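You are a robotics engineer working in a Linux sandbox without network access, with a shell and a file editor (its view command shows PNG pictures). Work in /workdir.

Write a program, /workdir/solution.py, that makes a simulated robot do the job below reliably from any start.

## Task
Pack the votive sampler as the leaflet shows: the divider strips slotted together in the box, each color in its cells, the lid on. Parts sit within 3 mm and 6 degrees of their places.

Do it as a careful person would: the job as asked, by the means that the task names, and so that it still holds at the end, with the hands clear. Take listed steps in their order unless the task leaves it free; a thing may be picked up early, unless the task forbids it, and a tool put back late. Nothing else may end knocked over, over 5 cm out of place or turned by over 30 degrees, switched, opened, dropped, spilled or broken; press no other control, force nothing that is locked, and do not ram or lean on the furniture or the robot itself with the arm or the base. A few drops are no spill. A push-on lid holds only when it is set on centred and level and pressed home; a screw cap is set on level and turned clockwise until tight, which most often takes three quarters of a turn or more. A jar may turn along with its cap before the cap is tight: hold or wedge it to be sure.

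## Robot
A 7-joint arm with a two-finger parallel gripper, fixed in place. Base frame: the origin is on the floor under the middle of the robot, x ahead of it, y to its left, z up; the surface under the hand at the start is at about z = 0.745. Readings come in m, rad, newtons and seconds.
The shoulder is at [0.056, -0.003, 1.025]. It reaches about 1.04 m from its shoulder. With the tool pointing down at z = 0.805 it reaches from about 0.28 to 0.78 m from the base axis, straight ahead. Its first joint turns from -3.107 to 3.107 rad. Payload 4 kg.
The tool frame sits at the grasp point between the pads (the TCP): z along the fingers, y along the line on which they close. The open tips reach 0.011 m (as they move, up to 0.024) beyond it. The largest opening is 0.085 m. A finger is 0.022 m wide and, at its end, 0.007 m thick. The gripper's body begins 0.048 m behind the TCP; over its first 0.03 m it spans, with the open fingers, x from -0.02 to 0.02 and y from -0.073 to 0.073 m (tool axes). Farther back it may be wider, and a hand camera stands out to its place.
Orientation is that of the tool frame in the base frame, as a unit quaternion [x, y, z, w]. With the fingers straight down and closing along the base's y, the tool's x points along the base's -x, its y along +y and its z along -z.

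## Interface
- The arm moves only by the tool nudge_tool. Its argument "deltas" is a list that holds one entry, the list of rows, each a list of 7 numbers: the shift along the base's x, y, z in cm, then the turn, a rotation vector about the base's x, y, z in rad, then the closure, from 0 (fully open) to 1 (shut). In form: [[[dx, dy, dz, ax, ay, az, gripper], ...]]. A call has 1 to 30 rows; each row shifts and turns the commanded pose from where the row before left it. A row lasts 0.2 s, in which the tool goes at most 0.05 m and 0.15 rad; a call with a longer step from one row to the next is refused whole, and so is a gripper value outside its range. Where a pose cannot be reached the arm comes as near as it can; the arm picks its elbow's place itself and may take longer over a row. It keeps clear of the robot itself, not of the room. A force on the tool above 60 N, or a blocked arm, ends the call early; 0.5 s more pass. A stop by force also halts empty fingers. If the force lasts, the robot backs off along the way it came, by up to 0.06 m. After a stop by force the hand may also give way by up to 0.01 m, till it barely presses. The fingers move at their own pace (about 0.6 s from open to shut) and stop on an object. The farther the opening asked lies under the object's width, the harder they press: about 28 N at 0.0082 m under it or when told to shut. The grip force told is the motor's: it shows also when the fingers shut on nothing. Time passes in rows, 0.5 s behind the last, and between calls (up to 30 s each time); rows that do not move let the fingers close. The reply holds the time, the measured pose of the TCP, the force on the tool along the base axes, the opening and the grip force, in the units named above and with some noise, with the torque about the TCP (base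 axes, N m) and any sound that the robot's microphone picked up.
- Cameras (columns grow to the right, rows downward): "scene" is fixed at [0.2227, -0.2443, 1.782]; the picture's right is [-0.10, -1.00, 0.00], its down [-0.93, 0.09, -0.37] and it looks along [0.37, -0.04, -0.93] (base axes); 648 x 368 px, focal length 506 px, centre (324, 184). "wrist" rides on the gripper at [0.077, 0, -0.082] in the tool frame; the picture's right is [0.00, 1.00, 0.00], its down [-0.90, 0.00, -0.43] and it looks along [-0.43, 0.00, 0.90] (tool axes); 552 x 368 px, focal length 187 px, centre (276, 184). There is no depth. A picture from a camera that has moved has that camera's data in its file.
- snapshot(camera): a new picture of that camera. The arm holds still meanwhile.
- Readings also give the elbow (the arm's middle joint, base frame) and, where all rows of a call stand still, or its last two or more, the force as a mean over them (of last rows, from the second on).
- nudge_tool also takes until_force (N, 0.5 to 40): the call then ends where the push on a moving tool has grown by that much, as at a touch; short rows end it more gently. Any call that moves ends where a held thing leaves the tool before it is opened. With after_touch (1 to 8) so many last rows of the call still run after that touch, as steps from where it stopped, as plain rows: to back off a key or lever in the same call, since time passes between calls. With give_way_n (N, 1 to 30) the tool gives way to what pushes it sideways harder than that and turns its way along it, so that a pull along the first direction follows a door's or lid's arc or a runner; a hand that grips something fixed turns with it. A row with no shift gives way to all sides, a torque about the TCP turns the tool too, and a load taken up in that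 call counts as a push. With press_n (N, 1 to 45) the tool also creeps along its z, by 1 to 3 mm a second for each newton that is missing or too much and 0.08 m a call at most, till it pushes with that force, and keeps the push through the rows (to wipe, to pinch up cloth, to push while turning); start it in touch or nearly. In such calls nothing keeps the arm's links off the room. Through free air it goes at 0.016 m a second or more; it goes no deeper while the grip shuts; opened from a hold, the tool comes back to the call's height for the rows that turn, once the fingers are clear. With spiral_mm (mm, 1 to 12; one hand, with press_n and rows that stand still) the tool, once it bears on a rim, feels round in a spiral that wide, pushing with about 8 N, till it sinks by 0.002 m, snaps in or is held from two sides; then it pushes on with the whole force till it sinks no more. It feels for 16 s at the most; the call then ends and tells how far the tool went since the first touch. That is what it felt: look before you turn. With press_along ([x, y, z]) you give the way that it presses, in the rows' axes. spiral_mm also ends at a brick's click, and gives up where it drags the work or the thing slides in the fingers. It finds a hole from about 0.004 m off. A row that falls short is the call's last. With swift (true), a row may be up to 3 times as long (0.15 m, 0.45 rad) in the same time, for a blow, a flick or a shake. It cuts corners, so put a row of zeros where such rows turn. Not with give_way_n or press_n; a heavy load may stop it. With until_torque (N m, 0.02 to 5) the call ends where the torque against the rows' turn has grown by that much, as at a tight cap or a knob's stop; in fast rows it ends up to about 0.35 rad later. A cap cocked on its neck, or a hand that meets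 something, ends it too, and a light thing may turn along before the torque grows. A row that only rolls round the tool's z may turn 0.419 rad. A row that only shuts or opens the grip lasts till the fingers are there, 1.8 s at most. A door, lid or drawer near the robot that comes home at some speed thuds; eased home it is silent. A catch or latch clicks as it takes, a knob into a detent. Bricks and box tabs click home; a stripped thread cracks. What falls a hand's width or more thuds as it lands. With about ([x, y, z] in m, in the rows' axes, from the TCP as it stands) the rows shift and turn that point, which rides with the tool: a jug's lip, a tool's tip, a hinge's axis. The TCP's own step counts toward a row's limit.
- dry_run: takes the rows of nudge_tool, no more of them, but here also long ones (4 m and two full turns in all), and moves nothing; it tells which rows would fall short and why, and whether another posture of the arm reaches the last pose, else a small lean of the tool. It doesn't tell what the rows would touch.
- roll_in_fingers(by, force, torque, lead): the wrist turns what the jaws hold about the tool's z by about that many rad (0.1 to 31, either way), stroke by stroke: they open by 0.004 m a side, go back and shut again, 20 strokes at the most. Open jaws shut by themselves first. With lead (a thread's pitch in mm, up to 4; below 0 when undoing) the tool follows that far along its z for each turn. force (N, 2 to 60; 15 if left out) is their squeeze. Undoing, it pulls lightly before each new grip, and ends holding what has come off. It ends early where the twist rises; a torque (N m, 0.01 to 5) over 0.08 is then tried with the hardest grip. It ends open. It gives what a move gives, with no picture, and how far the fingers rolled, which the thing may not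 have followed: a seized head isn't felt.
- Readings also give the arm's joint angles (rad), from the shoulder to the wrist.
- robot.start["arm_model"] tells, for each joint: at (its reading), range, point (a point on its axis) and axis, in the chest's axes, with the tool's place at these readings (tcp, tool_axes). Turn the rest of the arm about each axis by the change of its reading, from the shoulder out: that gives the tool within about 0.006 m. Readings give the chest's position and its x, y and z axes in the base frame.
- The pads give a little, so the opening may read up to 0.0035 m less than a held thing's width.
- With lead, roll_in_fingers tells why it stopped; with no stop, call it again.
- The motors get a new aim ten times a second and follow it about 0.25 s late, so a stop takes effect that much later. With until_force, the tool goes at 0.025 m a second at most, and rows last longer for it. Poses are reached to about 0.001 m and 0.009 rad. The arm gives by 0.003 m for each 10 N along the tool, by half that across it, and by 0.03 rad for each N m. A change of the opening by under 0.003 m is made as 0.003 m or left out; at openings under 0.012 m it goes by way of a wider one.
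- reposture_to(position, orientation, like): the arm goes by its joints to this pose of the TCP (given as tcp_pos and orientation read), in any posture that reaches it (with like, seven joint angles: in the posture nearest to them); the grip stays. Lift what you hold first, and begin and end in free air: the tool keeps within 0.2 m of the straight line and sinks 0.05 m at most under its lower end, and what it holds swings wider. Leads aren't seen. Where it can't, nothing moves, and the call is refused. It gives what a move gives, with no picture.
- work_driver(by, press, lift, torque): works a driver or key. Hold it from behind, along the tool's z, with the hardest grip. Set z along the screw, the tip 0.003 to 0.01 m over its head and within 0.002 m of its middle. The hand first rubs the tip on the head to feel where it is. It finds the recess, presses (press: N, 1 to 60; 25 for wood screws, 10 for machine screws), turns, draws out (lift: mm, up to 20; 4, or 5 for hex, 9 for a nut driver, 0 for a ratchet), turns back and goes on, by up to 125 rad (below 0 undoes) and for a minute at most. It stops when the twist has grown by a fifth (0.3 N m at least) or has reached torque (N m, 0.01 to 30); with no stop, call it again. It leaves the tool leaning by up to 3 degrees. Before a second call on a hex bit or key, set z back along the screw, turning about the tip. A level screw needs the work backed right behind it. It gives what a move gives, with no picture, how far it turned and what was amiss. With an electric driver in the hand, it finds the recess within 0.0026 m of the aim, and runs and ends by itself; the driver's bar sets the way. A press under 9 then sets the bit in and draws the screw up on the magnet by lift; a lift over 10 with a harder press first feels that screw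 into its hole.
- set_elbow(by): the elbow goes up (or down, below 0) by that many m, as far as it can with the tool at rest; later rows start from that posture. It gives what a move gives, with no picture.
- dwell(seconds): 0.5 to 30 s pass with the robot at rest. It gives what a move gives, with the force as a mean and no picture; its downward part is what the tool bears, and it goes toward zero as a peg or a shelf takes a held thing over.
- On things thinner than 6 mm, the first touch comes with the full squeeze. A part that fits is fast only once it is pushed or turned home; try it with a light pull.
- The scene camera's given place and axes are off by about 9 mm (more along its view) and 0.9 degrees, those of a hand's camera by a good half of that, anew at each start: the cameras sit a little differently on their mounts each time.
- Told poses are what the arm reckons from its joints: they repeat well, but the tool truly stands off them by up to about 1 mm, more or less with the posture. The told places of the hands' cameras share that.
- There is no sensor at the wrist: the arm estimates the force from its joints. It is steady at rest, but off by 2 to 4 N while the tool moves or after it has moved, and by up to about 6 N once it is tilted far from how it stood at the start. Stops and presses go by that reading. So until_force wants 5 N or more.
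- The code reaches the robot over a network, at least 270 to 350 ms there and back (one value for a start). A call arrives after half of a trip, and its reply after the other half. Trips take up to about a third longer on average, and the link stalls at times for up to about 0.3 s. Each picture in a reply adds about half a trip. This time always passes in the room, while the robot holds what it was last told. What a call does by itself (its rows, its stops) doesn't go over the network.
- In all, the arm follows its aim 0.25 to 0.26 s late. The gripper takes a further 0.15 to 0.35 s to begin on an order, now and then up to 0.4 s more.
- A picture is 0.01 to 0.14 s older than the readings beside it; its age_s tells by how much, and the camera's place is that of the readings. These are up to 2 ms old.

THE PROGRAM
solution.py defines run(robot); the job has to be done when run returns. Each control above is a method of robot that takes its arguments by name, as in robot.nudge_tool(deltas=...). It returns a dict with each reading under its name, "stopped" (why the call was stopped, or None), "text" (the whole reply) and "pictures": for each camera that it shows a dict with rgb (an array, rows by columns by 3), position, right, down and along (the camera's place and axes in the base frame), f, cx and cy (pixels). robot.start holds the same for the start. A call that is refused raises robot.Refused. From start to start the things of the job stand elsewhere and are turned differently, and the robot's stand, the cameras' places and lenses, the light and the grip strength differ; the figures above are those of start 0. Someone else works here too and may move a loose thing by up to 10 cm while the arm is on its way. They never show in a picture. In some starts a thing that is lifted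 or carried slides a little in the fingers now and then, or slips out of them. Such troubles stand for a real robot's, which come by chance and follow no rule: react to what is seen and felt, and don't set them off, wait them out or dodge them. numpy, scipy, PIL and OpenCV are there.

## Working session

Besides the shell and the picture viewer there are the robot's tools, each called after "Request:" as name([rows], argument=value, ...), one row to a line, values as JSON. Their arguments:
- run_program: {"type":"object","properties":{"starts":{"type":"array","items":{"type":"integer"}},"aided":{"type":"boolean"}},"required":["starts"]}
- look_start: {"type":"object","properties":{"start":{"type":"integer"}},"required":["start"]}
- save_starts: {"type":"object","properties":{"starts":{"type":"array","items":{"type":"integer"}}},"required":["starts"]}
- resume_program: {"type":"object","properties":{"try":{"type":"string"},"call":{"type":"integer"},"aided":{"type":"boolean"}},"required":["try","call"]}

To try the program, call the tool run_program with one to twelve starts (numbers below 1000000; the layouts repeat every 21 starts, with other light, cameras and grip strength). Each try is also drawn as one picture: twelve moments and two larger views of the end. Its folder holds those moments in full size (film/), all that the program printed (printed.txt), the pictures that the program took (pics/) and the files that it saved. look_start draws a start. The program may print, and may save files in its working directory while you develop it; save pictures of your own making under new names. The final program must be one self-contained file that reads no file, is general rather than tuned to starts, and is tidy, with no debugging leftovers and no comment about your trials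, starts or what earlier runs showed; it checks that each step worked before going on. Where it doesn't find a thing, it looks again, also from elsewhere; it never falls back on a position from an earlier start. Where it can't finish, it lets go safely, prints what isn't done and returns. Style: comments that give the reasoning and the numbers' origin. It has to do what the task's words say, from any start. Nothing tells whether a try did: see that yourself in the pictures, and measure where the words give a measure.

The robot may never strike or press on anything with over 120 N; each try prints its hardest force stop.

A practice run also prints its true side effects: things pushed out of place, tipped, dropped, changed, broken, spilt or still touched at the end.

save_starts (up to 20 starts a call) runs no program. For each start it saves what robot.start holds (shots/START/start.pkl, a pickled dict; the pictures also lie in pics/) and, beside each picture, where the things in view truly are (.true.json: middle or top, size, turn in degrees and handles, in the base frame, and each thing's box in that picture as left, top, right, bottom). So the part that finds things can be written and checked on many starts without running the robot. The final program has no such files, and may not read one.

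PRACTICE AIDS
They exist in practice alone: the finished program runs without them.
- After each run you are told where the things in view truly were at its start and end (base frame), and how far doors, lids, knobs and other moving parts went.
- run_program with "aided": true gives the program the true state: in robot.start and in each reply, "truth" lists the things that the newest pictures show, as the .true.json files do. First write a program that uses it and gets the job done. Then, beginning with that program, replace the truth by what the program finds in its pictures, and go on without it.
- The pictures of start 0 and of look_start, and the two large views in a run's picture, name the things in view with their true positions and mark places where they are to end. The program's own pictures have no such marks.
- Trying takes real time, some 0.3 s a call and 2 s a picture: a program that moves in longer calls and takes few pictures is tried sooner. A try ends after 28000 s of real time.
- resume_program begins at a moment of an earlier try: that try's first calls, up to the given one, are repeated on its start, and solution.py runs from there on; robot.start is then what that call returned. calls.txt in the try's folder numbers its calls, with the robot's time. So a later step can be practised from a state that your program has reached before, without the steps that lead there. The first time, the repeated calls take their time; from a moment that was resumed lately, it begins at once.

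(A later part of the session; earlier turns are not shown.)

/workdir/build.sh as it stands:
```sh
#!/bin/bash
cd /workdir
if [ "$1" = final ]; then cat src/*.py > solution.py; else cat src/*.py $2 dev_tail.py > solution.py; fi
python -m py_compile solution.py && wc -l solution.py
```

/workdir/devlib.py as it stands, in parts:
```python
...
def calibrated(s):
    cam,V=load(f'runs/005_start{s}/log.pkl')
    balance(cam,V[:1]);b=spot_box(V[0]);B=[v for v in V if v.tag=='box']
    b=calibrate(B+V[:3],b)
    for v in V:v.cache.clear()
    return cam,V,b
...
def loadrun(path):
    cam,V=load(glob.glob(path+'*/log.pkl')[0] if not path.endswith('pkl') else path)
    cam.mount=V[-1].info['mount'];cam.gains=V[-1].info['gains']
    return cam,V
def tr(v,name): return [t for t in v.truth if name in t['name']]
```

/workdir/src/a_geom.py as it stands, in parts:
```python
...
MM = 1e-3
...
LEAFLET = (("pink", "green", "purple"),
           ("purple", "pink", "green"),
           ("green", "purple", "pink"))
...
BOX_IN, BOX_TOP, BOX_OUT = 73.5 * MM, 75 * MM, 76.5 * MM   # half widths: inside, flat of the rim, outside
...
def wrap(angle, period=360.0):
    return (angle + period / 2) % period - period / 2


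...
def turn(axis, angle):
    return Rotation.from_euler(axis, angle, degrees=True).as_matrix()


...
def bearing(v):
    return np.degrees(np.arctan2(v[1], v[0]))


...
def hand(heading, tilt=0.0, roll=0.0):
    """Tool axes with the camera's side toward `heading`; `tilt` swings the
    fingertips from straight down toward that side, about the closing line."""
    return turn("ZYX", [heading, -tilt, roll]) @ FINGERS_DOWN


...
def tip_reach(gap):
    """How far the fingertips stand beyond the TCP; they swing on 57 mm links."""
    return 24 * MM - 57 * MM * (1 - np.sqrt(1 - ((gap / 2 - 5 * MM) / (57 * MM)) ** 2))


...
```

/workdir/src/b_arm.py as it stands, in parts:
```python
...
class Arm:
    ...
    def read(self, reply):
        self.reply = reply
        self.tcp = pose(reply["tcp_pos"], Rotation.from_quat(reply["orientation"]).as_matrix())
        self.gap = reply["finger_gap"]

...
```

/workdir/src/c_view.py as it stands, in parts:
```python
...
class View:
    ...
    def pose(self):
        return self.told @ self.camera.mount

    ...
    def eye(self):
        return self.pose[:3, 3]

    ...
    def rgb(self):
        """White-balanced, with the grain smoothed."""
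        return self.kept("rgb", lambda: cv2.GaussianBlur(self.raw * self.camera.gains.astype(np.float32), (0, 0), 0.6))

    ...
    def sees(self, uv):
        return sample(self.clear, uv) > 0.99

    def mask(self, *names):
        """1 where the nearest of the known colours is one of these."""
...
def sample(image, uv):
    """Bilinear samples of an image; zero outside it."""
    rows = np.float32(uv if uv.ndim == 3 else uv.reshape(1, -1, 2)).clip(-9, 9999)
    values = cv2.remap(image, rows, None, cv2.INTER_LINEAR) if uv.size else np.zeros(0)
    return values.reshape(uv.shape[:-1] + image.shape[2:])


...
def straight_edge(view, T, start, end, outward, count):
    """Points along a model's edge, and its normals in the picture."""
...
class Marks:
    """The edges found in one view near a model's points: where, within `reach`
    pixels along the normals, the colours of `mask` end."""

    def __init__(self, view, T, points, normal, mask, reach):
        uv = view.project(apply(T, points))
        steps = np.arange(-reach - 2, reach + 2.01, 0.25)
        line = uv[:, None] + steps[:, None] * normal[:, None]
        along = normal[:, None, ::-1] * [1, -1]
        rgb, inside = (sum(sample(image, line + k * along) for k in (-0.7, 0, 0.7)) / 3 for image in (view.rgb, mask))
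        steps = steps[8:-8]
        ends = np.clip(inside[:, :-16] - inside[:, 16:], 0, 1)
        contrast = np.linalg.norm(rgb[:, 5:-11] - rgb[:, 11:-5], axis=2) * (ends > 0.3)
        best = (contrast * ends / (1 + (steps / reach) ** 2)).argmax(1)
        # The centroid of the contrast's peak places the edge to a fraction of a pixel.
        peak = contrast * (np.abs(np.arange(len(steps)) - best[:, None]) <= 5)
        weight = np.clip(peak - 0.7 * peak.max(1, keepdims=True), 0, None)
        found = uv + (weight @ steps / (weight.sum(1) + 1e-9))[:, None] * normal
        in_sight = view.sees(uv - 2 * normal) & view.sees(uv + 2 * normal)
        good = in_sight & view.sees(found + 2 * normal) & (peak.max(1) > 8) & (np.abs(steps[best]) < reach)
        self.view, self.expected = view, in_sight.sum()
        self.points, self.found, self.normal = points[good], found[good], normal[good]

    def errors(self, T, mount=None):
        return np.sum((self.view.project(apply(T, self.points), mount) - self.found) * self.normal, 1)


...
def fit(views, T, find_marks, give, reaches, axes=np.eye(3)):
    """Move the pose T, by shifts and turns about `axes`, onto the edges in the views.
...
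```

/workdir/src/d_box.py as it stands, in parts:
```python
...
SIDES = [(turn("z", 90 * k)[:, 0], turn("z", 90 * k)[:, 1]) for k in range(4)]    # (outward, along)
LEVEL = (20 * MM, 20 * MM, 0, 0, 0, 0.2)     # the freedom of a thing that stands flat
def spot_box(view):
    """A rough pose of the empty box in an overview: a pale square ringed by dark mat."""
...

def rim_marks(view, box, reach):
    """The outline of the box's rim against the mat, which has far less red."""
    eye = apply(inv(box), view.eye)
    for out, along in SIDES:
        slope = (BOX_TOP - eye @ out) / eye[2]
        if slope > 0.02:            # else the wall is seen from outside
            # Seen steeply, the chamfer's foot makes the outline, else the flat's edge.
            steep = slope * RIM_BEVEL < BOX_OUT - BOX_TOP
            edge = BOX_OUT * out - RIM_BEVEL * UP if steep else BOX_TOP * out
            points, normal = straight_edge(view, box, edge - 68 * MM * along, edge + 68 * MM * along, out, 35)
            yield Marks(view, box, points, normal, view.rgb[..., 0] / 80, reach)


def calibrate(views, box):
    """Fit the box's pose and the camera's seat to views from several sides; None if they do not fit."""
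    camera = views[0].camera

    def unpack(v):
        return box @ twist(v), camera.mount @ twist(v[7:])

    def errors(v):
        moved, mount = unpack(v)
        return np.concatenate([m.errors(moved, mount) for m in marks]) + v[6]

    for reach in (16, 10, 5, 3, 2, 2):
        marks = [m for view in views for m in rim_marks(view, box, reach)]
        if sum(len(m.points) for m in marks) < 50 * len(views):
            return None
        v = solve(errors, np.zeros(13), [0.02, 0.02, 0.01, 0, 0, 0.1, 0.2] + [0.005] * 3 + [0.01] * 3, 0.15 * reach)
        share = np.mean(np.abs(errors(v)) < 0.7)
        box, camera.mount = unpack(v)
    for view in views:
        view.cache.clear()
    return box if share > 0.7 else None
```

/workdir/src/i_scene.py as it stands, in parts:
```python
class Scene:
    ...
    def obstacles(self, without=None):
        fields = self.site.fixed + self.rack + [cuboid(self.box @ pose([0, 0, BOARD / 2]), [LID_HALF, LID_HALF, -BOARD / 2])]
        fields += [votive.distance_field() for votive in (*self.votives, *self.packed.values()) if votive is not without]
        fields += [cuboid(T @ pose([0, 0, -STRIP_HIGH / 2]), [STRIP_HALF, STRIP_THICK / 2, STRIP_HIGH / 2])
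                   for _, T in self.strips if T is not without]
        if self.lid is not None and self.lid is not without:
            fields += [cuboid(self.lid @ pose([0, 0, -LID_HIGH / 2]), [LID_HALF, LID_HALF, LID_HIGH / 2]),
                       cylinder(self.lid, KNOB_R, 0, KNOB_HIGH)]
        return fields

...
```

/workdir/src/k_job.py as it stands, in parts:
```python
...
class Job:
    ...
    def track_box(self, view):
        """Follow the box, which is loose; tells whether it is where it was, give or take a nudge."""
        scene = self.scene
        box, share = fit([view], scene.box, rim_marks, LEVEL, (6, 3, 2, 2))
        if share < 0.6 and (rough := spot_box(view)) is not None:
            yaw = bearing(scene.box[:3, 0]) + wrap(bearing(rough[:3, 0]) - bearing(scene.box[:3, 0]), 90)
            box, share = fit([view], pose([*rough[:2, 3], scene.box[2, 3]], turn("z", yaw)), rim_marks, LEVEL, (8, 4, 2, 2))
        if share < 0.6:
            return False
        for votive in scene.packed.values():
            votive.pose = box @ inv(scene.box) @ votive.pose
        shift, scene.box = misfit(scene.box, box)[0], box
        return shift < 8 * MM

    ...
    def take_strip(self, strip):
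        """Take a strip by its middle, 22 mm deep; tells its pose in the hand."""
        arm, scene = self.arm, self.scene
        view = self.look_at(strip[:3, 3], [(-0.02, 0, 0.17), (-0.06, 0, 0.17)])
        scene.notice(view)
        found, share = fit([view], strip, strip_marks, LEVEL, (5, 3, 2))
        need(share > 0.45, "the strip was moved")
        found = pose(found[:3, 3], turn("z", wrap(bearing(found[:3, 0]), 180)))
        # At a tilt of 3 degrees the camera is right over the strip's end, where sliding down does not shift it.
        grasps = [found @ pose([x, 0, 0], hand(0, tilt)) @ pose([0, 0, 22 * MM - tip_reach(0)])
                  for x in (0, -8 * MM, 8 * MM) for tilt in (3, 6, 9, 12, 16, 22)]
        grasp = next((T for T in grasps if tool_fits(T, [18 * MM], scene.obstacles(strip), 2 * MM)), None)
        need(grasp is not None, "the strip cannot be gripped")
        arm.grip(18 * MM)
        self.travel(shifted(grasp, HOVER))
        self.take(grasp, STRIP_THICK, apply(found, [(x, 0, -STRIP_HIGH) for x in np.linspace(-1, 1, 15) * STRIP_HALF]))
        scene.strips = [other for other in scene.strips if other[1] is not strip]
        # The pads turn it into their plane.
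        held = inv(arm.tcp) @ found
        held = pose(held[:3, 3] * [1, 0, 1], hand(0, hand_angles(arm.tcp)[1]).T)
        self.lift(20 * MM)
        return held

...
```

View /workdir/pics/a.png

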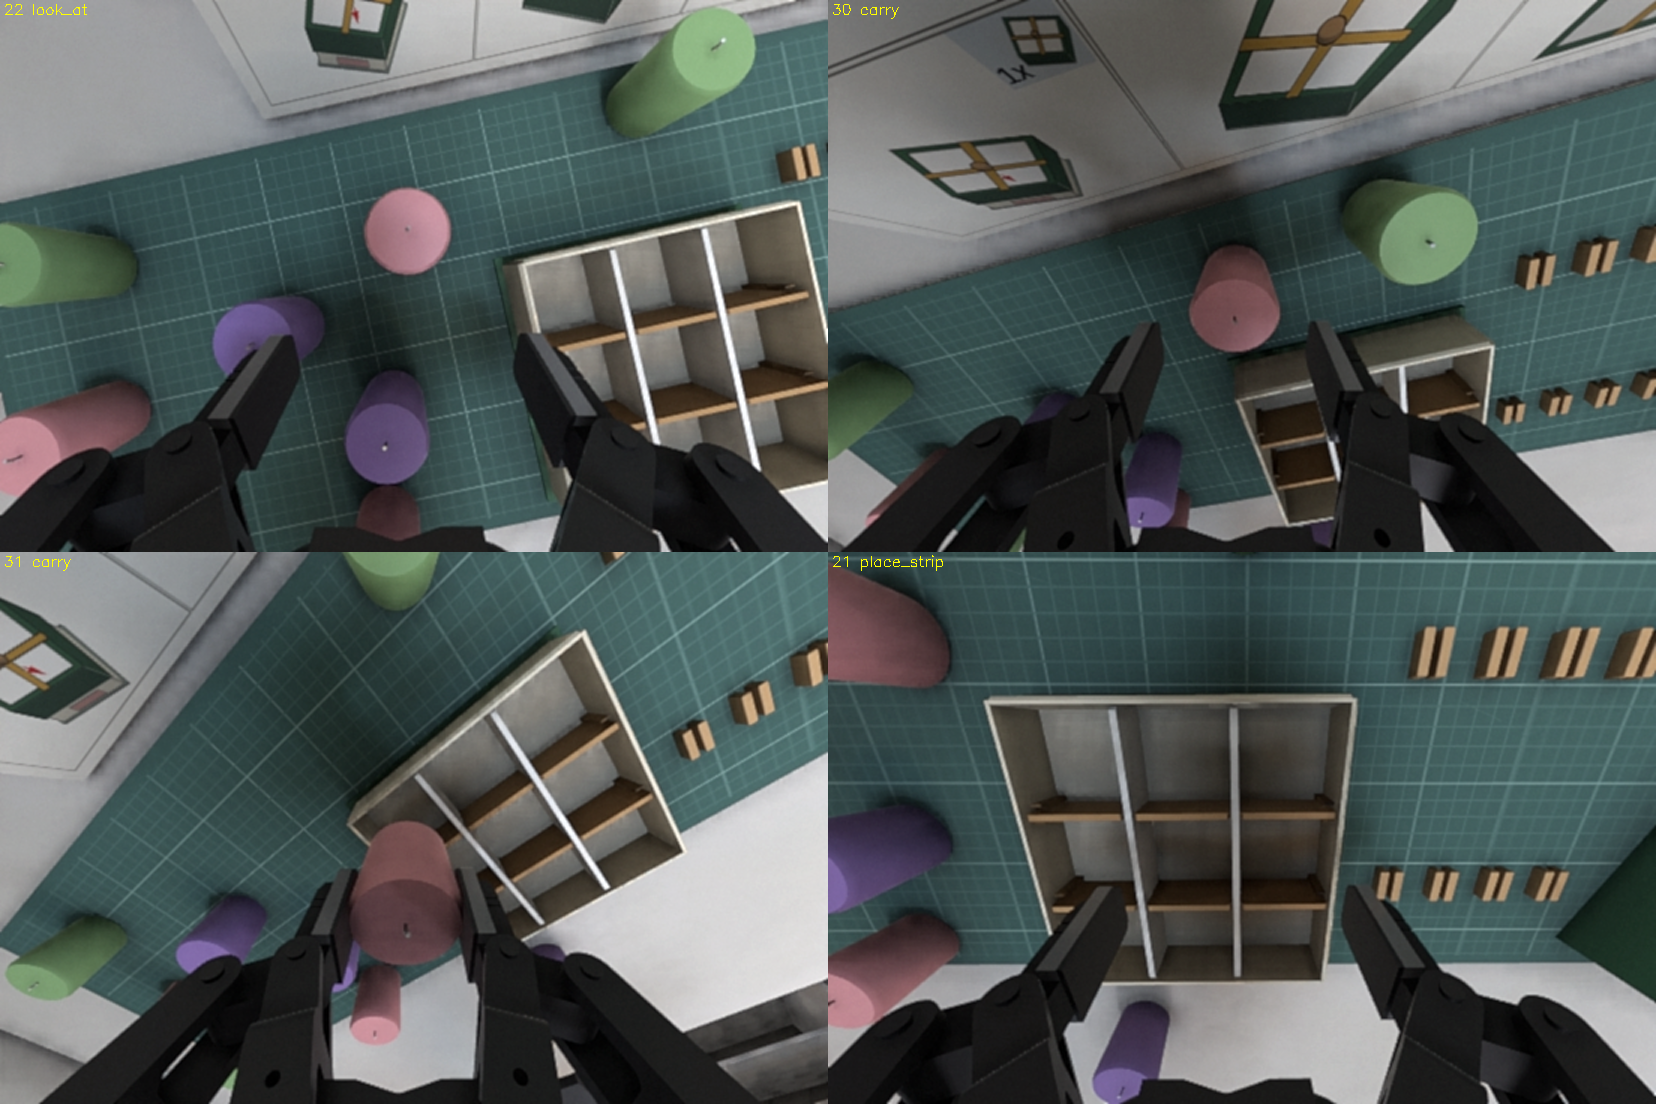

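```bash
cd /workdir && python - <<'E'
p='src/c_view.py';s=open(p).read()
s=s.replace('''    pixels along the normals, the colours of `mask` end."""

    def __init__(self, view, T, points, normal, mask, reach):''','''    pixels along the normals, the colours of `mask` end. No edge is expected
    beside the colours named in `hidden`."""

    def __init__(self, view, T, points, normal, mask, reach, hidden=()):''')
s=s.replace('''        in_sight = view.sees(uv - 2 * normal) & view.sees(uv + 2 * normal)
''','''        in_sight = view.sees(uv - 2 * normal) & view.sees(uv + 2 * normal)
        if hidden:
            in_sight &= sample(view.mask(*hidden), uv + 4 * normal) < 0.5
''')
open(p,'w').write(s)
p='src/d_box.py';s=open(p).read()
s=s.replace('''            yield Marks(view, box, points, normal, view.rgb[..., 0] / 80, reach)

''','''            yield Marks(view, box, points, normal, view.rgb[..., 0] / 80, reach, hidden)


def box_marks(view, box, reach):
    """The rim's outline, and its inner edge against the shade in the box, which shows from any side."""
    yield from rim_marks(view, box, reach, ("white", *LEAFLET[0]))
    for out, along in SIDES:
        edge = straight_edge(view, box, BOX_IN * out - 68 * MM * along, BOX_IN * out + 68 * MM * along, -out, 35)
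        yield Marks(view, box, *edge, view.rgb[..., 0] / 60, reach, LEAFLET[0])

''')
s=s.replace("def rim_marks(view, box, reach):","def rim_marks(view, box, reach, hidden=()):")
open(p,'w').write(s)
E
cat > t15.py <<'E'
from devlib import *
cam,V=loadrun('runs/'+sys.argv[1])
ims=[]
for i,v in enumerate(V):
    t=tr(v,'sampler box')
    if not t or i<3: continue
    t=t[0];m=t['middle']
    T=pose([m[0],m[1],float(sys.argv[2])],turn('z',wrap(t['turn_deg'] if 'turn_deg' in t else t['turn'],90)))
    if np.linalg.norm(v.eye-T[:3,3])>0.2: continue
    o=[]
    for f in (rim_marks,box_marks):
        B,sh=fit([v],T@pose([1e-3,-1e-3,0]),f,LEVEL,(4,3,2,2))
        o.append('%5.1f %5.1f %5.2f sh %.2f n %3d'%(*(B-T)[:2,3]*1e3,bearing(B[:3,0])-bearing(T[:3,0]),sh,sum(m.expected for m in f(v,B,2))))
    print(i,v.tag[:8],' | '.join(o))
E
python -c "
from devlib import *
cam,V=loadrun('runs/007_start0');print(tr(V[31],'sampler box'))"; python t15.py 007_start0 0.786
```

```text
[{'name': 'sampler box', 'centre': [0.579, -0.26, 0.771], 'size': [0.161, 0.161, 0.034], 'yaw': -90.0, 'tilt': 0, 'foot_top_z': [0.754, 0.788]}]Traceback (most recent call last):
  File "/workdir/t15.py", line 7, in <module>
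    t=t[0];m=t['middle']
             ~^^^^^^^^^^
KeyError: 'middle'
```

```bash
cd /workdir && sed -i "s/t\['middle'\]/t['centre']/; s/t\['turn_deg'\] if 'turn_deg' in t else t\['turn'\]/t['yaw']/" t15.py && python t15.py 007_start0 0.786; sed -n 1,46p runs/007_start0/dev.log | grep -E "calibrate|spot|find_"| cut -c1-250
```

```text
3 start  -1.0   0.1 -0.01 sh 1.00 n 129 |  -1.0   0.0 -0.02 sh 1.00 n 257
4 start  -0.9  -0.2 -0.01 sh 0.99 n 122 |  -0.9  -0.1  0.05 sh 0.96 n 208
5 start  -1.0  -0.1  0.09 sh 0.99 n 137 |  -1.0  -0.0  0.06 sh 0.98 n 241
6 start  -2.0  -0.1  0.06 sh 0.71 n 112 |  -1.4  -0.2  0.05 sh 1.00 n 210
7 start  -1.2   0.4  0.03 sh 1.00 n 100 |  -1.2   0.3  0.06 sh 0.93 n 177
8 start  -0.9  -0.5  0.07 sh 1.00 n 137 |  -1.0  -0.5  0.07 sh 1.00 n 238
9 look_at  -0.8   0.1  0.06 sh 0.58 n  81 |  -1.1  -0.3  0.02 sh 0.99 n 163
10 place_st  -0.4  -1.0  0.32 sh 0.70 n  57 |  -0.6  -0.2  0.09 sh 0.91 n 116
11 place_st  -0.3  -0.1  0.19 sh 0.93 n 115 |  -0.5  -0.0  0.21 sh 0.98 n 212
13 place_st  -0.8  -1.0  0.28 sh 1.00 n  58 |  -0.9   0.1  0.15 sh 0.99 n 152
14 place_st  -1.6   0.2  0.41 sh 0.95 n 125 |  -1.4   0.2  0.43 sh 0.98 n 215
16 place_st   1.0   0.3  0.69 sh 0.97 n  59 |  -1.5   0.3  0.49 sh 0.97 n 146
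17 place_st  -0.7   0.4  0.49 sh 0.80 n 125 |  -0.7   0.3  0.49 sh 1.00 n 216
19 place_st   1.0   0.2  0.33 sh 1.00 n  56 |  -0.6   0.1  0.47 sh 0.99 n 146
20 place_st  -0.5   0.0  0.43 sh 0.98 n  89 |  -0.6   0.1  0.45 sh 1.00 n 174
21 place_st  -0.5  -0.2  0.52 sh 0.80 n 124 |  -0.6  -0.1  0.46 sh 0.99 n 216
31 carry   4.1  -0.4  0.67 sh 0.48 n  81 |  -1.1  -0.0  0.53 sh 0.99 n 130
43 carry   4.6  -0.3  0.63 sh 0.44 n  81 |  -0.8   0.1  0.52 sh 0.97 n 130
55 carry   4.2  -0.4  0.61 sh 0.46 n  80 |  -0.9  -0.0  0.51 sh 0.97 n 130
    < spot_box v0 = T[579.4 -247.1 788.0|0.0 0.0 0.0]
    < calibrate (v3,v4,v5,v6,v7,v8,v0,v1,v2) T[579.4 -247.1 788.0|0.0 0.0 0.0] = T[579.0 -260.1 786.0|0.0 0.0 0.0]
      < find_lid v0 <<run_path>.Site object at 0x7f5d5099e270> = None
      < find_strips v0 T[579.0 -260.1 786.0|0.0 0.0 0.0] = ((white,T[613.9 -477.5 780.0|0.1 0.0 0.0]))
      < find_lid v1 <<run_path>.Site object at 0x7f5d5099e270> = T[554.4 -608.2 812.4|-20.7 -0.2 0.7]
      < find_strips v1 T[579.0 -260.1 786.0|0.0 0.0 0.0] = ((brown,T[614.5 -444.3 780.0|0.1 0.0 0.0]),(brown,T[614.5 -377.9 780.0|-0.1 0.0 0.0]),(white,T[613.7 -410.4 780.0|-0.1 0.0 0.0]),(white,T[613.7 -476.4 780.0|0.1 0.0 0.0]))
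      < find_lid v2 <<run_path>.Site object at 0x7f5d5099e270> = None
```

```bash
cd /workdir && cat > t16.py <<'E'
from devlib import *
import devlib
src=open('src/d_box.py').read()
for mode in ('rim','box'):
    s=src if mode=='rim' else src.replace("for m in rim_marks(view, box, reach)]","for m in (rim_marks if reach>5 else box_marks)(view, box, reach)]").replace("return box if share > 0.7","print('sh %.2f blur %.2f'%(share,v[6]),end=' ');return box if share > 0.7")
    exec(s,devlib.__dict__)
    for st in (1,5,9,13,16,7):
        cam,V,b=devlib.calibrated(st);t=tr(V[0],'sampler box')[0]
        print(mode,st,np.round(b[:3,3]*1e3-np.array([*t['centre'][:2],.788])*1e3,1),round(wrap(bearing(b[:3,0])-t['yaw'],90),2),np.round(cam.mount[:3,3]*1e3,1))
E
python t16.py
```

```text
rim 1 [-0.1 -0.1 -0.6] 0.05 [ 1.5  1.6 -8.3]
rim 5 [ 0.8  0.4 -0.7] 0.11 [ 3.9  0.3 -1.3]
rim 9 [ 0.2 -1.1 -0.6] -0.09 [-2.8  0.8 -6.6]
rim 13 [-0.6 -0.5 -0.7] -0.04 [2.7 1.2 3.1]
rim 16 [-0.7  0.6 -0.7] 0.07 [-0.5 -3.3  0.2]
rim 7 [ 0.2 -0.3 -0.9] 0.0 [ 2.6 -3.5  0.6]
sh 0.96 blur 0.70 box 1 [-0.1 -0.1 -0.5] 0.04 [ 1.4  1.8 -8.2]
sh 0.96 blur 0.51 box 5 [ 0.7  0.4 -0.4] 0.1 [ 4.   0.6 -1.5]
sh 0.97 blur 0.66 box 9 [ 0.1 -1.  -0.4] -0.09 [-2.7  1.  -6.6]
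sh 0.94 blur 0.42 box 13 [-0.6 -0.5 -0.7] -0.06 [2.7 1.5 3. ]
sh 0.94 blur 0.44 box 16 [-0.7  0.6 -0.5] 0.06 [-0.5 -3.  -0.1]
sh 0.95 blur 0.63 box 7 [ 0.1 -0.3 -0.7] 0.01 [ 2.6 -3.3  0.5]
```

```bash
cd /workdir && python - <<'E'
p='src/d_box.py';s=open(p).read()
s=s.replace("for m in rim_marks(view, box, reach)]","for m in (rim_marks if reach > 5 else box_marks)(view, box, reach)]")
s=s.replace("def rim_marks(view, box, reach, hidden=()):","def rim_marks(view, box, reach):")
s=s.replace("view.rgb[..., 0] / 80, reach, hidden)","view.rgb[..., 0] / 80, reach, (\"white\", *LEAFLET[0]) * (reach < 8))")
s=s.replace('''rim_marks(view, box, reach, ("white", *LEAFLET[0]))''',"rim_marks(view, box, reach)")
open(p,'w').write(s)
p='src/k_job.py';s=open(p).read()
s=s.replace("scene.box, rim_marks, LEVEL, (6, 3, 2, 2))","scene.box, box_marks, LEVEL, (5, 3, 2, 2))").replace("rim_marks, LEVEL, (8, 4, 2, 2))","box_marks, LEVEL, (8, 4, 2, 2))")
s=s.replace('''        for _, T in self.strips if T''','''XX''')
s=s.replace('''        grasps = [found @ pose([x, 0, 0], hand(0, tilt)) @ pose([0, 0, 22 * MM - tip_reach(0)])
                  for x in (0, -8 * MM, 8 * MM) for tilt in (3, 6, 9, 12, 16, 22)]''','''        grasps = [found @ pose([x * MM, 0, 0], hand(0, tilt)) @ pose([0, 0, 22 * MM - tip_reach(0)])
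                  for x in (0, -8, 8, -12, 12) for tilt in (3, 6, 9, 12, 16, 22)]''')
open(p,'w').write(s)
E
python - <<'E'
import sys;sys.path.insert(0,'/workdir')
from devlib import *
cam,V=loadrun('runs/007_start0');cam.mount=np.eye(4)
print(calibrate(V[3:9]+V[:3],spot_box(V[0]))[:3,3],cam.mount[:3,3])
E
./build.sh dev
```

```text
[ 0.5789 -0.2601  0.7865] [0.0028 0.     0.0084]
1433 solution.py
```

Request:
run_program(starts=[0,1,2,3], aided=true)

```text
start 0: the program ran to its end; ended at 691 s after 425 calls; force stops 0; side effects: none; picture: runs/008_start0/film.png
truly, at the start (base frame, m): brown divider strip middle [0.615, -0.378, 0.768], turned 0.0 degrees; white divider strip middle [0.615, -0.411, 0.768], turned 0.0 degrees; brown divider strip middle [0.615, -0.444, 0.768], turned 0.0 degrees; white divider strip middle [0.615, -0.477, 0.768], turned 0.0 degrees; pink votive middle [0.51, -0.077, 0.779], turned -88.0 degrees; pink votive middle [0.682, -0.128, 0.779], turned -72.0 degrees; pink votive middle [0.614, 0.081, 0.779], turned 1.0 degrees; green votive middle [0.535, 0.073, 0.779], turned -88.0 degrees; green votive middle [0.735, -0.289, 0.779], turned 79.0 degrees; green votive middle [0.708, 0.069, 0.779], turned 71.0 degrees; purple votive middle [0.423, -0.211, 0.77], turned 29.0 degrees; purple votive middle [0.583, -0.096, 0.779], turned 1.0 degrees; purple votive middle [0.644, -0.043, 0.779], turned -166.0 degrees; window lid middle [0.555, -0.608, 0.794], turned 69.0 degrees; sampler box middle [0.58, -0.26, 0.771], turned -90.0 degrees; sampler packing board middle [0.625, -0.26, 0.754], turned -90.0 degrees
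truly, at the end (base frame, m): brown divider strip middle [0.604, -0.26, 0.772], turned 90.0 degrees; white divider strip middle [0.578, -0.235, 0.772], turned 0.0 degrees; brown divider strip middle [0.554, -0.261, 0.772], turned 91.0 degrees; white divider strip middle [0.579, -0.286, 0.772], turned 0.0 degrees; pink votive middle [0.53, -0.311, 0.783], turned -117.0 degrees; pink votive middle [0.629, -0.21, 0.783], turned -95.0 degrees; pink votive middle [0.58, -0.26, 0.783], turned -42.0 degrees; green votive middle [0.529, -0.21, 0.783], turned -128.0 degrees; green votive middle [0.629, -0.261, 0.783], turned 65.0 degrees; green votive middle [0.579, -0.31, 0.783], turned 25.0 degrees; purple votive middle [0.529, -0.261, 0.783], turned 16.0 degrees; purple votive middle [0.579, -0.21, 0.783], turned -24.0 degrees; purple votive middle [0.63, -0.311, 0.783], turned 168.0 degrees; window lid middle [0.579, -0.26, 0.798], turned 91.0 degrees; sampler box middle [0.579, -0.26, 0.771], turned -90.0 degrees; sampler packing board middle [0.625, -0.26, 0.754], turned -90.0 degrees
retry: the votive was moved

start 1: the program ran to its end; ended at 793 s after 465 calls; force stops 0; side effects: none; picture: runs/008_start1/film.png
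truly, at the start (base frame, m): brown divider strip middle [0.615, -0.228, 0.768], turned 0.0 degrees; white divider strip middle [0.615, -0.261, 0.768], turned 0.0 degrees; brown divider strip middle [0.615, -0.294, 0.768], turned 0.0 degrees; white divider strip middle [0.615, -0.327, 0.768], turned 0.0 degrees; pink votive middle [0.428, 0.227, 0.765], turned -95.0 degrees; pink votive middle [0.723, -0.044, 0.779], turned -109.0 degrees; pink votive middle [0.552, 0.22, 0.779], turned -25.0 degrees; green votive middle [0.438, -0.053, 0.77], turned -100.0 degrees; green votive middle [0.706, -0.133, 0.779], turned -8.0 degrees; green votive middle [0.709, 0.195, 0.779], turned 6.0 degrees; purple votive middle [0.461, 0.07, 0.77], turned -76.0 degrees; purple votive middle [0.573, 0.016, 0.779], turned -104.0 degrees; purple votive middle [0.69, 0.1, 0.779], turned -90.0 degrees; window lid middle [0.61, -0.499, 0.794], turned 127.0 degrees; sampler box middle [0.58, -0.11, 0.771], turned -90.0 degrees; sampler packing board middle [0.625, -0.11, 0.754], turned -90.0 degrees
truly, at the end (base frame, m): brown divider strip middle [0.605, -0.11, 0.772], turned 90.0 degrees; white divider strip middle [0.58, -0.085, 0.772], turned 0.0 degrees; brown divider strip middle [0.555, -0.11, 0.772], turned 90.0 degrees; white divider strip middle [0.58, -0.135, 0.772], turned 0.0 degrees; pink votive middle [0.531, -0.16, 0.783], turned 105.0 degrees; pink votive middle [0.632, -0.06, 0.783], turned -149.0 degrees; pink votive middle [0.581, -0.11, 0.783], turned -101.0 degrees; green votive middle [0.531, -0.06, 0.783], turned -120.0 degrees; green votive middle [0.581, -0.16, 0.783], turned -38.0 degrees; green votive middle [0.631, -0.111, 0.783], turned -54.0 degrees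; purple votive middle [0.532, -0.111, 0.783], turned -124.0 degrees; purple votive middle [0.581, -0.061, 0.783], turned -141.0 degrees; purple votive middle [0.63, -0.16, 0.783], turned -146.0 degrees; window lid middle [0.58, -0.11, 0.798], turned 180.0 degrees; sampler box middle [0.58, -0.11, 0.771], turned -90.0 degrees; sampler packing board middle [0.625, -0.11, 0.754], turned -90.0 degrees
solution.py:1410: UserWarning: Gimbal lock detected. Setting third angle to zero since it is not possible to uniquely determine all angles.
  if pre:_w('>',f.__name__,*map(_s,a),*['%s=%s'%(n,_s(x)) for n,x in k.items()]);_depth[0]+=1

start 2: the program ran to its end; ended at 634 s after 384 calls; force stops 0; side effects: none; picture: runs/008_start2/film.png
truly, at the start (base frame, m): brown divider strip middle [0.665, -0.278, 0.768], turned 0.0 degrees; white divider strip middle [0.665, -0.311, 0.768], turned 0.0 degrees; brown divider strip middle [0.665, -0.344, 0.768], turned 0.0 degrees; white divider strip middle [0.665, -0.377, 0.768], turned 0.0 degrees; pink votive middle [0.447, -0.04, 0.77], turned -55.0 degrees; pink votive middle [0.66, 0.023, 0.779], turned -63.0 degrees; pink votive middle [0.612, 0.097, 0.779], turned -146.0 degrees; green votive middle [0.665, 0.194, 0.779], turned 174.0 degrees; green votive middle [0.74, -0.025, 0.779], turned -90.0 degrees; green votive middle [0.809, 0.169, 0.779], turned -34.0 degrees; purple votive middle [0.6, 0.213, 0.779], turned -2.0 degrees; purple votive middle [0.777, -0.12, 0.779], turned 36.0 degrees; purple votive middle [0.74, 0.05, 0.779], turned -90.0 degrees; window lid middle [0.619, -0.513, 0.794], turned -126.0 degrees; sampler box middle [0.63, -0.16, 0.771], turned -90.0 degrees
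truly, at the end (base frame, m): brown divider strip middle [0.655, -0.159, 0.772], turned 90.0 degrees; white divider strip middle [0.63, -0.134, 0.772], turned 0.0 degrees; brown divider strip middle [0.605, -0.159, 0.772], turned 90.0 degrees; white divider strip middle [0.63, -0.184, 0.772], turned 0.0 degrees; pink votive middle [0.581, -0.21, 0.783], turned -85.0 degrees; pink votive middle [0.681, -0.109, 0.783], turned -102.0 degrees; pink votive middle [0.631, -0.16, 0.783], turned 154.0 degrees; green votive middle [0.581, -0.11, 0.783], turned 121.0 degrees; green votive middle [0.631, -0.21, 0.783], turned -135.0 degrees; green votive middle [0.681, -0.159, 0.783], turned -99.0 degrees; purple votive middle [0.582, -0.159, 0.783], turned -63.0 degrees; purple votive middle [0.68, -0.21, 0.783], turned 4.0 degrees; purple votive middle [0.631, -0.11, 0.783], turned -127.0 degrees; window lid middle [0.63, -0.16, 0.798], turned -90.0 degrees; sampler box middle [0.63, -0.16, 0.771], turned -90.0 degrees; sampler packing board middle [0.675, -0.16, 0.754], turned -90.0 degrees

start 3: the program ran to its end; ended at 876 s after 525 calls; force stops 0; side effects: none; picture: runs/008_start3/film.png
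truly, at the start (base frame, m): brown divider strip middle [0.665, -0.328, 0.768], turned 0.0 degrees; white divider strip middle [0.665, -0.361, 0.768], turned 0.0 degrees; brown divider strip middle [0.665, -0.394, 0.768], turned 0.0 degrees; white divider strip middle [0.665, -0.427, 0.768], turned 0.0 degrees; pink votive middle [0.43, 0.007, 0.77], turned 179.0 degrees; pink votive middle [0.656, -0.068, 0.779], turned 106.0 degrees; pink votive middle [0.499, 0.021, 0.77], turned 150.0 degrees; green votive middle [0.451, -0.231, 0.77], turned 97.0 degrees; green votive middle [0.74, -0.075, 0.779], turned -90.0 degrees; green votive middle [0.719, 0.09, 0.779], turned 87.0 degrees; purple votive middle [0.598, 0.103, 0.779], turned 33.0 degrees; purple votive middle [0.768, -0.006, 0.779], turned 91.0 degrees; purple votive middle [0.765, -0.174, 0.779], turned 74.0 degrees; window lid middle [0.663, -0.627, 0.794], turned -159.0 degrees
truly, at the end (base frame, m): brown divider strip middle [0.654, -0.21, 0.772], turned 90.0 degrees; white divider strip middle [0.629, -0.185, 0.772], turned 0.0 degrees; brown divider strip middle [0.604, -0.21, 0.772], turned 90.0 degrees; white divider strip middle [0.629, -0.234, 0.772], turned 0.0 degrees; pink votive middle [0.581, -0.26, 0.783], turned 134.0 degrees; pink votive middle [0.68, -0.16, 0.783], turned 79.0 degrees; pink votive middle [0.631, -0.21, 0.783], turned 108.0 degrees; green votive middle [0.58, -0.16, 0.783], turned 89.0 degrees; green votive middle [0.68, -0.209, 0.783], turned -121.0 degrees; green votive middle [0.63, -0.259, 0.783], turned 43.0 degrees; purple votive middle [0.58, -0.211, 0.783], turned -34.0 degrees; purple votive middle [0.631, -0.16, 0.783], turned 52.0 degrees; purple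 votive middle [0.681, -0.261, 0.783], turned 45.0 degrees; window lid middle [0.63, -0.21, 0.798], turned -90.0 degrees; sampler box middle [0.63, -0.21, 0.771], turned -90.0 degrees; sampler packing board middle [0.675, -0.21, 0.754], turned -90.0 degrees
retry: a purple votive cannot be gripped
retry: a purple votive cannot be gripped
retry: a purple votive cannot be gripped
retry: a pink votive cannot be gripped
```

```bash
cd /workdir; ls runs | tail -5; for s in 0 1 2 3; do echo == $s; n=$(grep -n close_box runs/008_start$s/dev.log | head -1 | cut -d: -f1); awk -v n=$n 'NR>=n' runs/008_start$s/dev.log | grep -v -E '^\s*move' | sed -E 's/^ +//' | cut -c1-170 | tail -$([ $s = 0 ] && echo 60 || echo 24); done
```

```text
007_start0
008_start0
008_start1
008_start2
008_start3
== 0
> close_box 
#393 nudge 2  t=645.8 H[528.8 -312.1 852.5|-44.7 -4.1 0.0] F [-0.2  0.4 -1.2] M [-0.04  0.06 -0.22] gap 85.1 0.0 
#394 nudge 5  t=647.7 H[520.6 -235.8 877.6|-27.1 14.7 -0.3] F [ 0.2 -2.3 -1.9] M [ 0.38 -0.09  0.01] gap 85.1 0.0 
#395 look v77 look_at
< fit (v77) T[577.7 -259.6 786.9|0.4 0.0 0.0] box_marks = (T[577.6 -260.2 786.9|0.4 0.0 0.0],0.9016)
#396 nudge 2  t=649.5 H[520.6 -235.5 877.3|-27.1 14.7 -0.2] F [ 0.8 -1.1  0.5] M [ 0.24  0.19 -0.09] gap 85.1 0.0 
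#397 nudge 8  t=652.1 H[558.7 -524.8 896.0|-77.8 24.7 0.2] F [1.1 1.1 1.5] M [-0.12  0.21 -0.17] gap 85.1 0.1 
#398 look v78 look_at
#399 nudge 2  t=653.8 H[558.6 -524.7 896.0|-77.7 24.8 0.1] F [0.6 0.9 0.9] M [-0.18  0.1  -0.16] gap 85.1 0.0 
#400 nudge 7  t=656.2 H[470.8 -595.7 896.0|-23.7 25.0 -0.2] F [0.7 0.1 2.3] M [0.1  0.3  0.11] gap 85.1 0.1 
#401 nudge 1  t=657.3 H[472.1 -595.8 896.0|-23.7 25.0 -0.2] F [ 2.5  0.6 -1.6] M [ 0.    0.29 -0.08] gap 85.1 0.0 
#402 look v79 look_at
< find_lid v79  = T[554.7 -607.7 812.9|-20.7 0.1 0.4]
< fit (v78,v79) T[554.7 -607.7 812.9|-20.7 0.1 0.4] lid_marks = (T[554.5 -608.0 813.6|-20.7 0.2 0.3],0.8349)
#403 nudge 2  t=659.9 H[472.1 -595.8 896.1|-23.7 25.0 -0.2] F [ 2.5  0.7 -1.3] M [-0.01  0.31 -0.09] gap 45.1 0.0 
#404 nudge 5  t=661.8 H[551.3 -603.8 877.1|-50.7 19.5 0.3] F [2.1 0.  0.4] M [ 0.12  0.38 -0.09] gap 45.1 0.0 
#405 look v80 close_box
< fit (v80) T[554.5 -608.0 813.6|-20.7 0.2 0.3] lid_marks = (T[554.7 -607.9 813.6|-20.9 0.2 0.3],0.7312)
> take  H[551.1 -603.9 841.6|-50.7 19.7 0.1] 0.022 [[ 0.6012 -0.7114 0.7529] [ 0.6064 -0.6977 0.753 ] [ 0.6116 -0.684 0.753 ] [ 0.6168 -0.670
#406 nudge 4 10 t=664.6 H[551.0 -603.4 841.4|-50.7 19.6 0.3] F [ 1.  -1.4  2.8] M [ 0.4   0.26 -0.02] gap 45.1 0.0 
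#407 nudge 2  t=666.4 H[551.3 -603.5 842.0|-50.7 19.6 0.3] F [0.5 0.  3. ] M [ 0.18  0.2  -0.05] gap 22.9 27.9 
#408 nudge 2  t=667.6 H[551.2 -603.4 857.5|-50.7 19.6 0.3] F [ 1.2 -0.1 -4.6] M [-0.1   0.04 -0.12] gap 22.9 27.4 
#409 nudge 2  t=669.5 H[551.0 -603.3 916.2|-50.7 19.5 0.3] F [ 0.4 -1.2 -0.5] M [ 0.16  0.1  -0.09] gap 22.9 28.6 
#410 nudge 12  t=672.7 H[572.9 -258.2 917.2|-29.7 19.9 -0.2] F [ 1.  -0.7 -1.3] M [ 0.16  0.23 -0.01] gap 22.9 27.9 
#411 nudge 1  t=673.7 H[573.1 -257.8 914.5|-29.7 19.8 -0.2] F [ 1.5  1.3 -0.3] M [-0.09  0.25  0.02] gap 22.9 27.8 
#412 nudge 1  t=674.7 H[573.0 -257.9 914.7|-29.7 19.8 -0.2] F [ 1.2  1.6 -0.4] M [-0.13  0.22  0.03] gap 22.9 27.8 
#413 look v81 close_box
< fit (v81) T[577.6 -260.7 886.7|0.2 0.2 -0.1] lid_marks = (T[578.0 -260.6 886.2|-0.0 0.1 -0.5],0.7523)
#414 nudge 2  t=676.5 H[572.5 -257.7 884.8|-29.3 19.7 0.3] F [-0.6 -0.7  1.8] M [ 0.3  -0.04  0.17] gap 22.9 27.7 
#415 look v82 close_box
< fit (v82) T[577.6 -260.1 856.2|0.5 -0.0 -0.1] lid_marks = (T[576.3 -260.5 856.9|0.6 -0.7 -0.2],0.6589)
#416 nudge 1  t=678.1 H[573.9 -257.3 879.5|-29.2 19.1 0.1] F [ 0.9 -1.5  0.4] M [0.24 0.13 0.06] gap 22.9 27.6 
> lower  H[574.2 -257.4 836.8|-29.4 19.0 0.0] touch=12
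#417 nudge 5 12 t=680.8 H[574.3 -257.0 845.9|-29.2 19.0 0.2] F [-0.2 -0.9  1.7] M [0.25 0.14 0.03] gap 22.9 27.9 STOP stopped in row 5: the force on the tool changed by a
< lower = 0.009077
#418 look v83 close_box
> lower  H[574.2 -257.4 832.8|-29.4 19.0 0.0] touch=20
#419 nudge 2 20 t=682.9 H[574.3 -257.7 845.8|-29.4 19.3 -0.1] F [0.2 1.3 1.3] M [-0.01  0.15 -0.13] gap 22.9 28.3 STOP stopped in row 2: the force on the tool changed by 
< lower = 0.01298
#420 look v84 close_box
#421 nudge 2  t=685.0 H[574.4 -257.5 845.7|-29.5 18.8 -0.2] F [0.5 0.9 1.8] M [-0.05  0.17 -0.08] gap 40.3 0.1 
#422 nudge 4  t=686.6 H[573.9 -257.3 886.0|-29.5 18.8 -0.2] F [-0.3  0.1 -2.3] M [-0.03 -0.07 -0.12] gap 40.3 0.1 
#423 nudge 2  t=688.6 H[574.0 -257.1 885.5|-29.5 18.8 -0.2] F [-0.1 -0.1 -2. ] M [ 0.   -0.03 -0.13] gap 85.1 0.0 
#424 nudge 5  t=690.5 H[512.4 -260.9 899.7|1.9 25.0 0.3] F [ 1.5  1.4 -0.4] M [-0.12  0.13 -0.07] gap 85.1 0.0 
#425 look v85 look_at
< fit (v85) T[577.6 -260.2 816.9|0.4 0.0 0.0] lid_marks = (T[578.5 -259.9 817.4|0.7 0.3 0.0],0.6254)
== 1
#449 nudge 1  t=772.4 H[577.1 -110.0 914.9|-0.2 9.9 0.0] F [ 0.5  0.3 -0.2] M [-0.23 -0.11 -0.34] gap 22.8 30.2 
#450 nudge 1  t=773.5 H[577.1 -110.0 914.9|-0.2 9.9 0.0] F [ 0.6  0.4 -0.2] M [-0.23 -0.1  -0.33] gap 22.8 30.0 
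#451 nudge 1  t=774.5 H[577.5 -111.1 914.7|-0.2 9.9 0.0] F [0.7 0.4 0.2] M [-0.23  0.06 -0.35] gap 22.8 30.1 
#452 nudge 1  t=775.6 H[577.4 -110.9 914.7|-0.2 9.9 0.0] F [0.7 0.4 0.3] M [-0.23  0.06 -0.34] gap 22.8 29.2 
#453 look v81 close_box
< fit (v81) T[579.8 -110.9 887.5|89.8 -0.0 0.1] lid_marks = (T[579.7 -111.3 887.5|89.6 0.2 -0.2],0.542)
#454 nudge 2  t=777.5 H[577.6 -110.2 884.4|-0.1 9.9 -0.1] F [ 0.4  0.9 -1.3] M [-0.27  0.07 -0.09] gap 22.8 29.1 
#455 look v82 close_box
< fit (v82) T[579.9 -110.6 857.2|89.7 0.3 -0.2] lid_marks = (T[580.4 -110.7 858.4|89.5 0.2 0.8],0.5823)
#456 nudge 1  t=779.4 H[577.5 -110.3 878.5|-0.3 10.7 0.3] F [ 0.3  0.7 -0.4] M [-0.25  0.02 -0.22] gap 22.8 29.8 
> lower  H[577.1 -110.2 835.6|0.1 10.6 0.1] touch=12
#457 nudge 5 12 t=782.2 H[577.4 -109.7 845.2|-0.1 10.7 0.1] F [-0.4  1.3  0.6] M [-0.27 -0.08 -0.42] gap 22.8 29.3 STOP stopped in row 5: the force on the tool changed by
< lower = 0.009562
#458 look v83 close_box
> lower  H[577.1 -110.2 831.6|0.1 10.6 0.1] touch=20
#459 nudge 2 20 t=784.4 H[577.9 -109.9 844.9|0.2 10.7 0.1] F [0.5 1.  0.3] M [-0.05  0.07 -0.38] gap 22.8 29.2 STOP stopped in row 2: the force on the tool changed by as 
< lower = 0.01326
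#460 look v84 close_box
#461 nudge 2  t=786.7 H[577.9 -109.8 844.9|0.3 10.7 0.1] F [0.7 0.9 0.5] M [ 0.01  0.05 -0.37] gap 40.5 0.1 
#462 nudge 4  t=788.4 H[577.0 -110.9 885.0|0.2 10.7 0.1] F [-0.9  1.6 -0.5] M [-0.27 -0.16 -0.15] gap 40.5 0.0 
#463 nudge 2  t=790.5 H[577.3 -110.3 884.8|0.3 10.7 0.1] F [-0.6  1.7 -0.5] M [-0.34 -0.17 -0.19] gap 85.3 0.0 
#464 nudge 4  t=792.2 H[515.5 -103.0 901.2|-13.0 25.1 -0.0] F [ 0.5  0.3 -1.3] M [-0.13 -0.01 -0.12] gap 85.3 0.1 
#465 look v85 look_at
< fit (v85) T[580.3 -110.6 817.7|89.8 0.0 0.0] lid_marks = (T[580.6 -109.6 818.2|89.6 0.0 0.4],0.5957)
== 2
#368 nudge 12  t=614.8 H[625.9 -157.6 916.8|-15.0 15.0 -0.2] F [-0.8 -0.9  0.4] M [ 0.2  -0.02  0.1 ] gap 22.9 24.1 
#369 nudge 1  t=615.9 H[626.3 -157.8 914.8|-15.2 15.0 -0.1] F [-0.5 -0.4  1.3] M [ 0.06 -0.08  0.05] gap 22.9 23.7 
#370 nudge 1  t=616.9 H[626.2 -158.1 914.5|-14.7 14.9 -0.2] F [-0.6 -0.3  0.7] M [ 0.08 -0.24  0.15] gap 22.9 23.6 
#371 look v71 close_box
< fit (v71) T[629.9 -159.2 886.8|0.3 0.2 -0.1] lid_marks = (T[630.9 -158.6 886.9|0.4 0.1 -0.1],0.7207)
#372 nudge 2  t=618.8 H[625.0 -157.6 883.8|-14.7 14.9 -0.2] F [ 0.9 -0.3  0.8] M [-0.06  0.26  0.08] gap 22.9 23.9 
#373 nudge 1  t=619.8 H[624.9 -158.3 885.4|-15.2 14.9 -0.1] F [ 2.  -0.7  0.2] M [0.02 0.24 0.  ] gap 22.9 23.7 
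#374 look v72 close_box
< fit (v72) T[629.6 -158.8 857.8|-0.1 0.1 -0.1] lid_marks = (T[629.5 -158.7 857.5|-0.2 0.1 -0.2],0.7432)
#375 nudge 1  t=621.5 H[624.9 -158.5 879.6|-15.3 15.0 0.4] F [-0.3  0.7  0. ] M [-0.02 -0.07  0.14] gap 22.9 23.8 
> lower  H[625.4 -158.5 836.9|-15.0 14.9 0.1] touch=12
#376 nudge 5 12 t=624.3 H[626.0 -158.4 845.9|-15.2 15.1 0.3] F [-0.9  0.   1.2] M [-0.08 -0.06  0.11] gap 22.9 23.8 STOP stopped in row 5: the force on the tool changed b
< lower = 0.009047
#377 look v73 close_box
> lower  H[625.4 -158.5 832.9|-15.0 14.9 0.1] touch=20
#378 nudge 2 20 t=626.5 H[625.8 -158.6 845.8|-14.8 15.4 0.0] F [-1.2 -0.3  0.7] M [ 0.06 -0.15 -0.05] gap 22.9 24.0 STOP stopped in row 2: the force on the tool changed b
< lower = 0.01295
#379 look v74 close_box
#380 nudge 2  t=628.7 H[626.1 -158.5 845.8|-14.9 14.9 0.1] F [-1.  -0.1  0.1] M [-0.04 -0.28  0.05] gap 40.3 0.1 
#381 nudge 4  t=630.4 H[625.8 -158.6 885.5|-14.9 14.9 0.1] F [0.  0.8 0.4] M [-0.05  0.07 -0.1 ] gap 40.3 0.0 
#382 nudge 2  t=632.3 H[625.9 -158.2 885.6|-15.0 15.0 -0.0] F [-0.3  0.8  0.4] M [-0.02  0.    0.  ] gap 85.3 0.1 
#383 nudge 2  t=633.8 H[566.2 -149.4 899.9|-16.4 24.6 0.0] F [-0.1  1.1  0.8] M [-0.13  0.14 -0.23] gap 85.3 0.0 
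#384 look v75 look_at
< fit (v75) T[630.1 -158.7 816.9|0.1 0.0 0.0] lid_marks = (T[630.4 -158.8 818.5|-0.2 0.2 0.2],0.732)
== 3
#509 nudge 1  t=855.7 H[618.9 -212.4 916.3|15.1 35.3 0.3] F [ 2.4 -1.2 -2.3] M [0.27 0.37 0.29] gap 22.9 31.0 
#510 nudge 1  t=856.7 H[618.8 -212.6 915.7|15.5 34.7 -0.1] F [ 2.4 -1.5 -2.2] M [0.19 0.31 0.26] gap 22.9 30.5 
#511 look v110 close_box
< fit (v110) T[628.6 -210.0 887.9|90.4 0.2 0.2] lid_marks = (T[628.4 -209.6 888.3|90.2 0.3 -0.2],0.757)
#512 nudge 2  t=858.6 H[618.6 -212.6 885.2|15.3 34.8 0.0] F [ 2.  -1.  -1.5] M [0.2  0.36 0.28] gap 22.9 30.9 
#513 look v111 close_box
< fit (v111) T[628.2 -209.6 857.8|90.1 0.1 -0.1] lid_marks = (T[628.7 -209.9 857.7|90.2 0.1 -0.3],0.7721)
#514 nudge 1  t=860.2 H[618.6 -212.7 880.8|15.0 34.4 0.5] F [ 2.1 -0.8 -1.3] M [0.14 0.33 0.35] gap 22.9 30.8 
> lower  H[618.3 -212.4 837.7|15.3 34.5 0.2] touch=12
#515 nudge 5 12 t=863.1 H[618.1 -212.2 846.5|15.0 34.8 0.5] F [ 1.3 -0.9 -0.6] M [0.15 0.27 0.37] gap 22.9 30.9 STOP stopped in row 5: the force on the tool changed by as
< lower = 0.00876
#516 look v112 close_box
> lower  H[618.3 -212.4 833.7|15.3 34.5 0.2] touch=20
#517 nudge 2 20 t=865.4 H[619.2 -212.0 846.8|15.2 34.7 0.2] F [ 1.9 -0.7 -2. ] M [0.19 0.24 0.14] gap 22.9 31.4 STOP stopped in row 2: the force on the tool changed by as
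< lower = 0.01306
#518 look v113 close_box
#519 nudge 2  t=867.7 H[618.7 -212.5 845.7|15.4 34.3 -0.1] F [ 1.9 -0.2 -1.3] M [0.19 0.28 0.23] gap 39.6 0.0 
#520 nudge 4  t=869.4 H[618.1 -212.3 885.9|15.5 34.3 -0.2] F [ 2.2 -1.6 -3.2] M [0.3  0.14 0.3 ] gap 39.6 0.0 
#521 nudge 2  t=871.4 H[618.1 -212.5 886.1|15.4 34.3 -0.1] F [ 2.2 -1.7 -3.3] M [0.32 0.13 0.31] gap 85.1 0.1 
#522 nudge 6  t=873.4 H[564.6 -197.3 900.7|-21.1 24.9 0.1] F [ 1.9 -2.4 -2.3] M [0.41 0.19 0.12] gap 85.1 0.0 
#523 nudge 1  t=874.5 H[564.9 -197.3 900.5|-21.1 24.9 0.1] F [ 1.9 -2.4 -2.2] M [0.37 0.19 0.14] gap 85.1 0.1 
#524 nudge 1  t=875.6 H[564.9 -197.3 900.6|-21.1 24.9 0.1] F [ 1.8 -2.4 -2.3] M [0.36 0.17 0.15] gap 85.1 0.1 
#525 look v114 look_at
< fit (v114) T[628.2 -209.6 818.2|90.3 0.0 0.0] lid_marks = (T[628.5 -209.4 818.9|90.3 0.1 0.0],0.8027)
```

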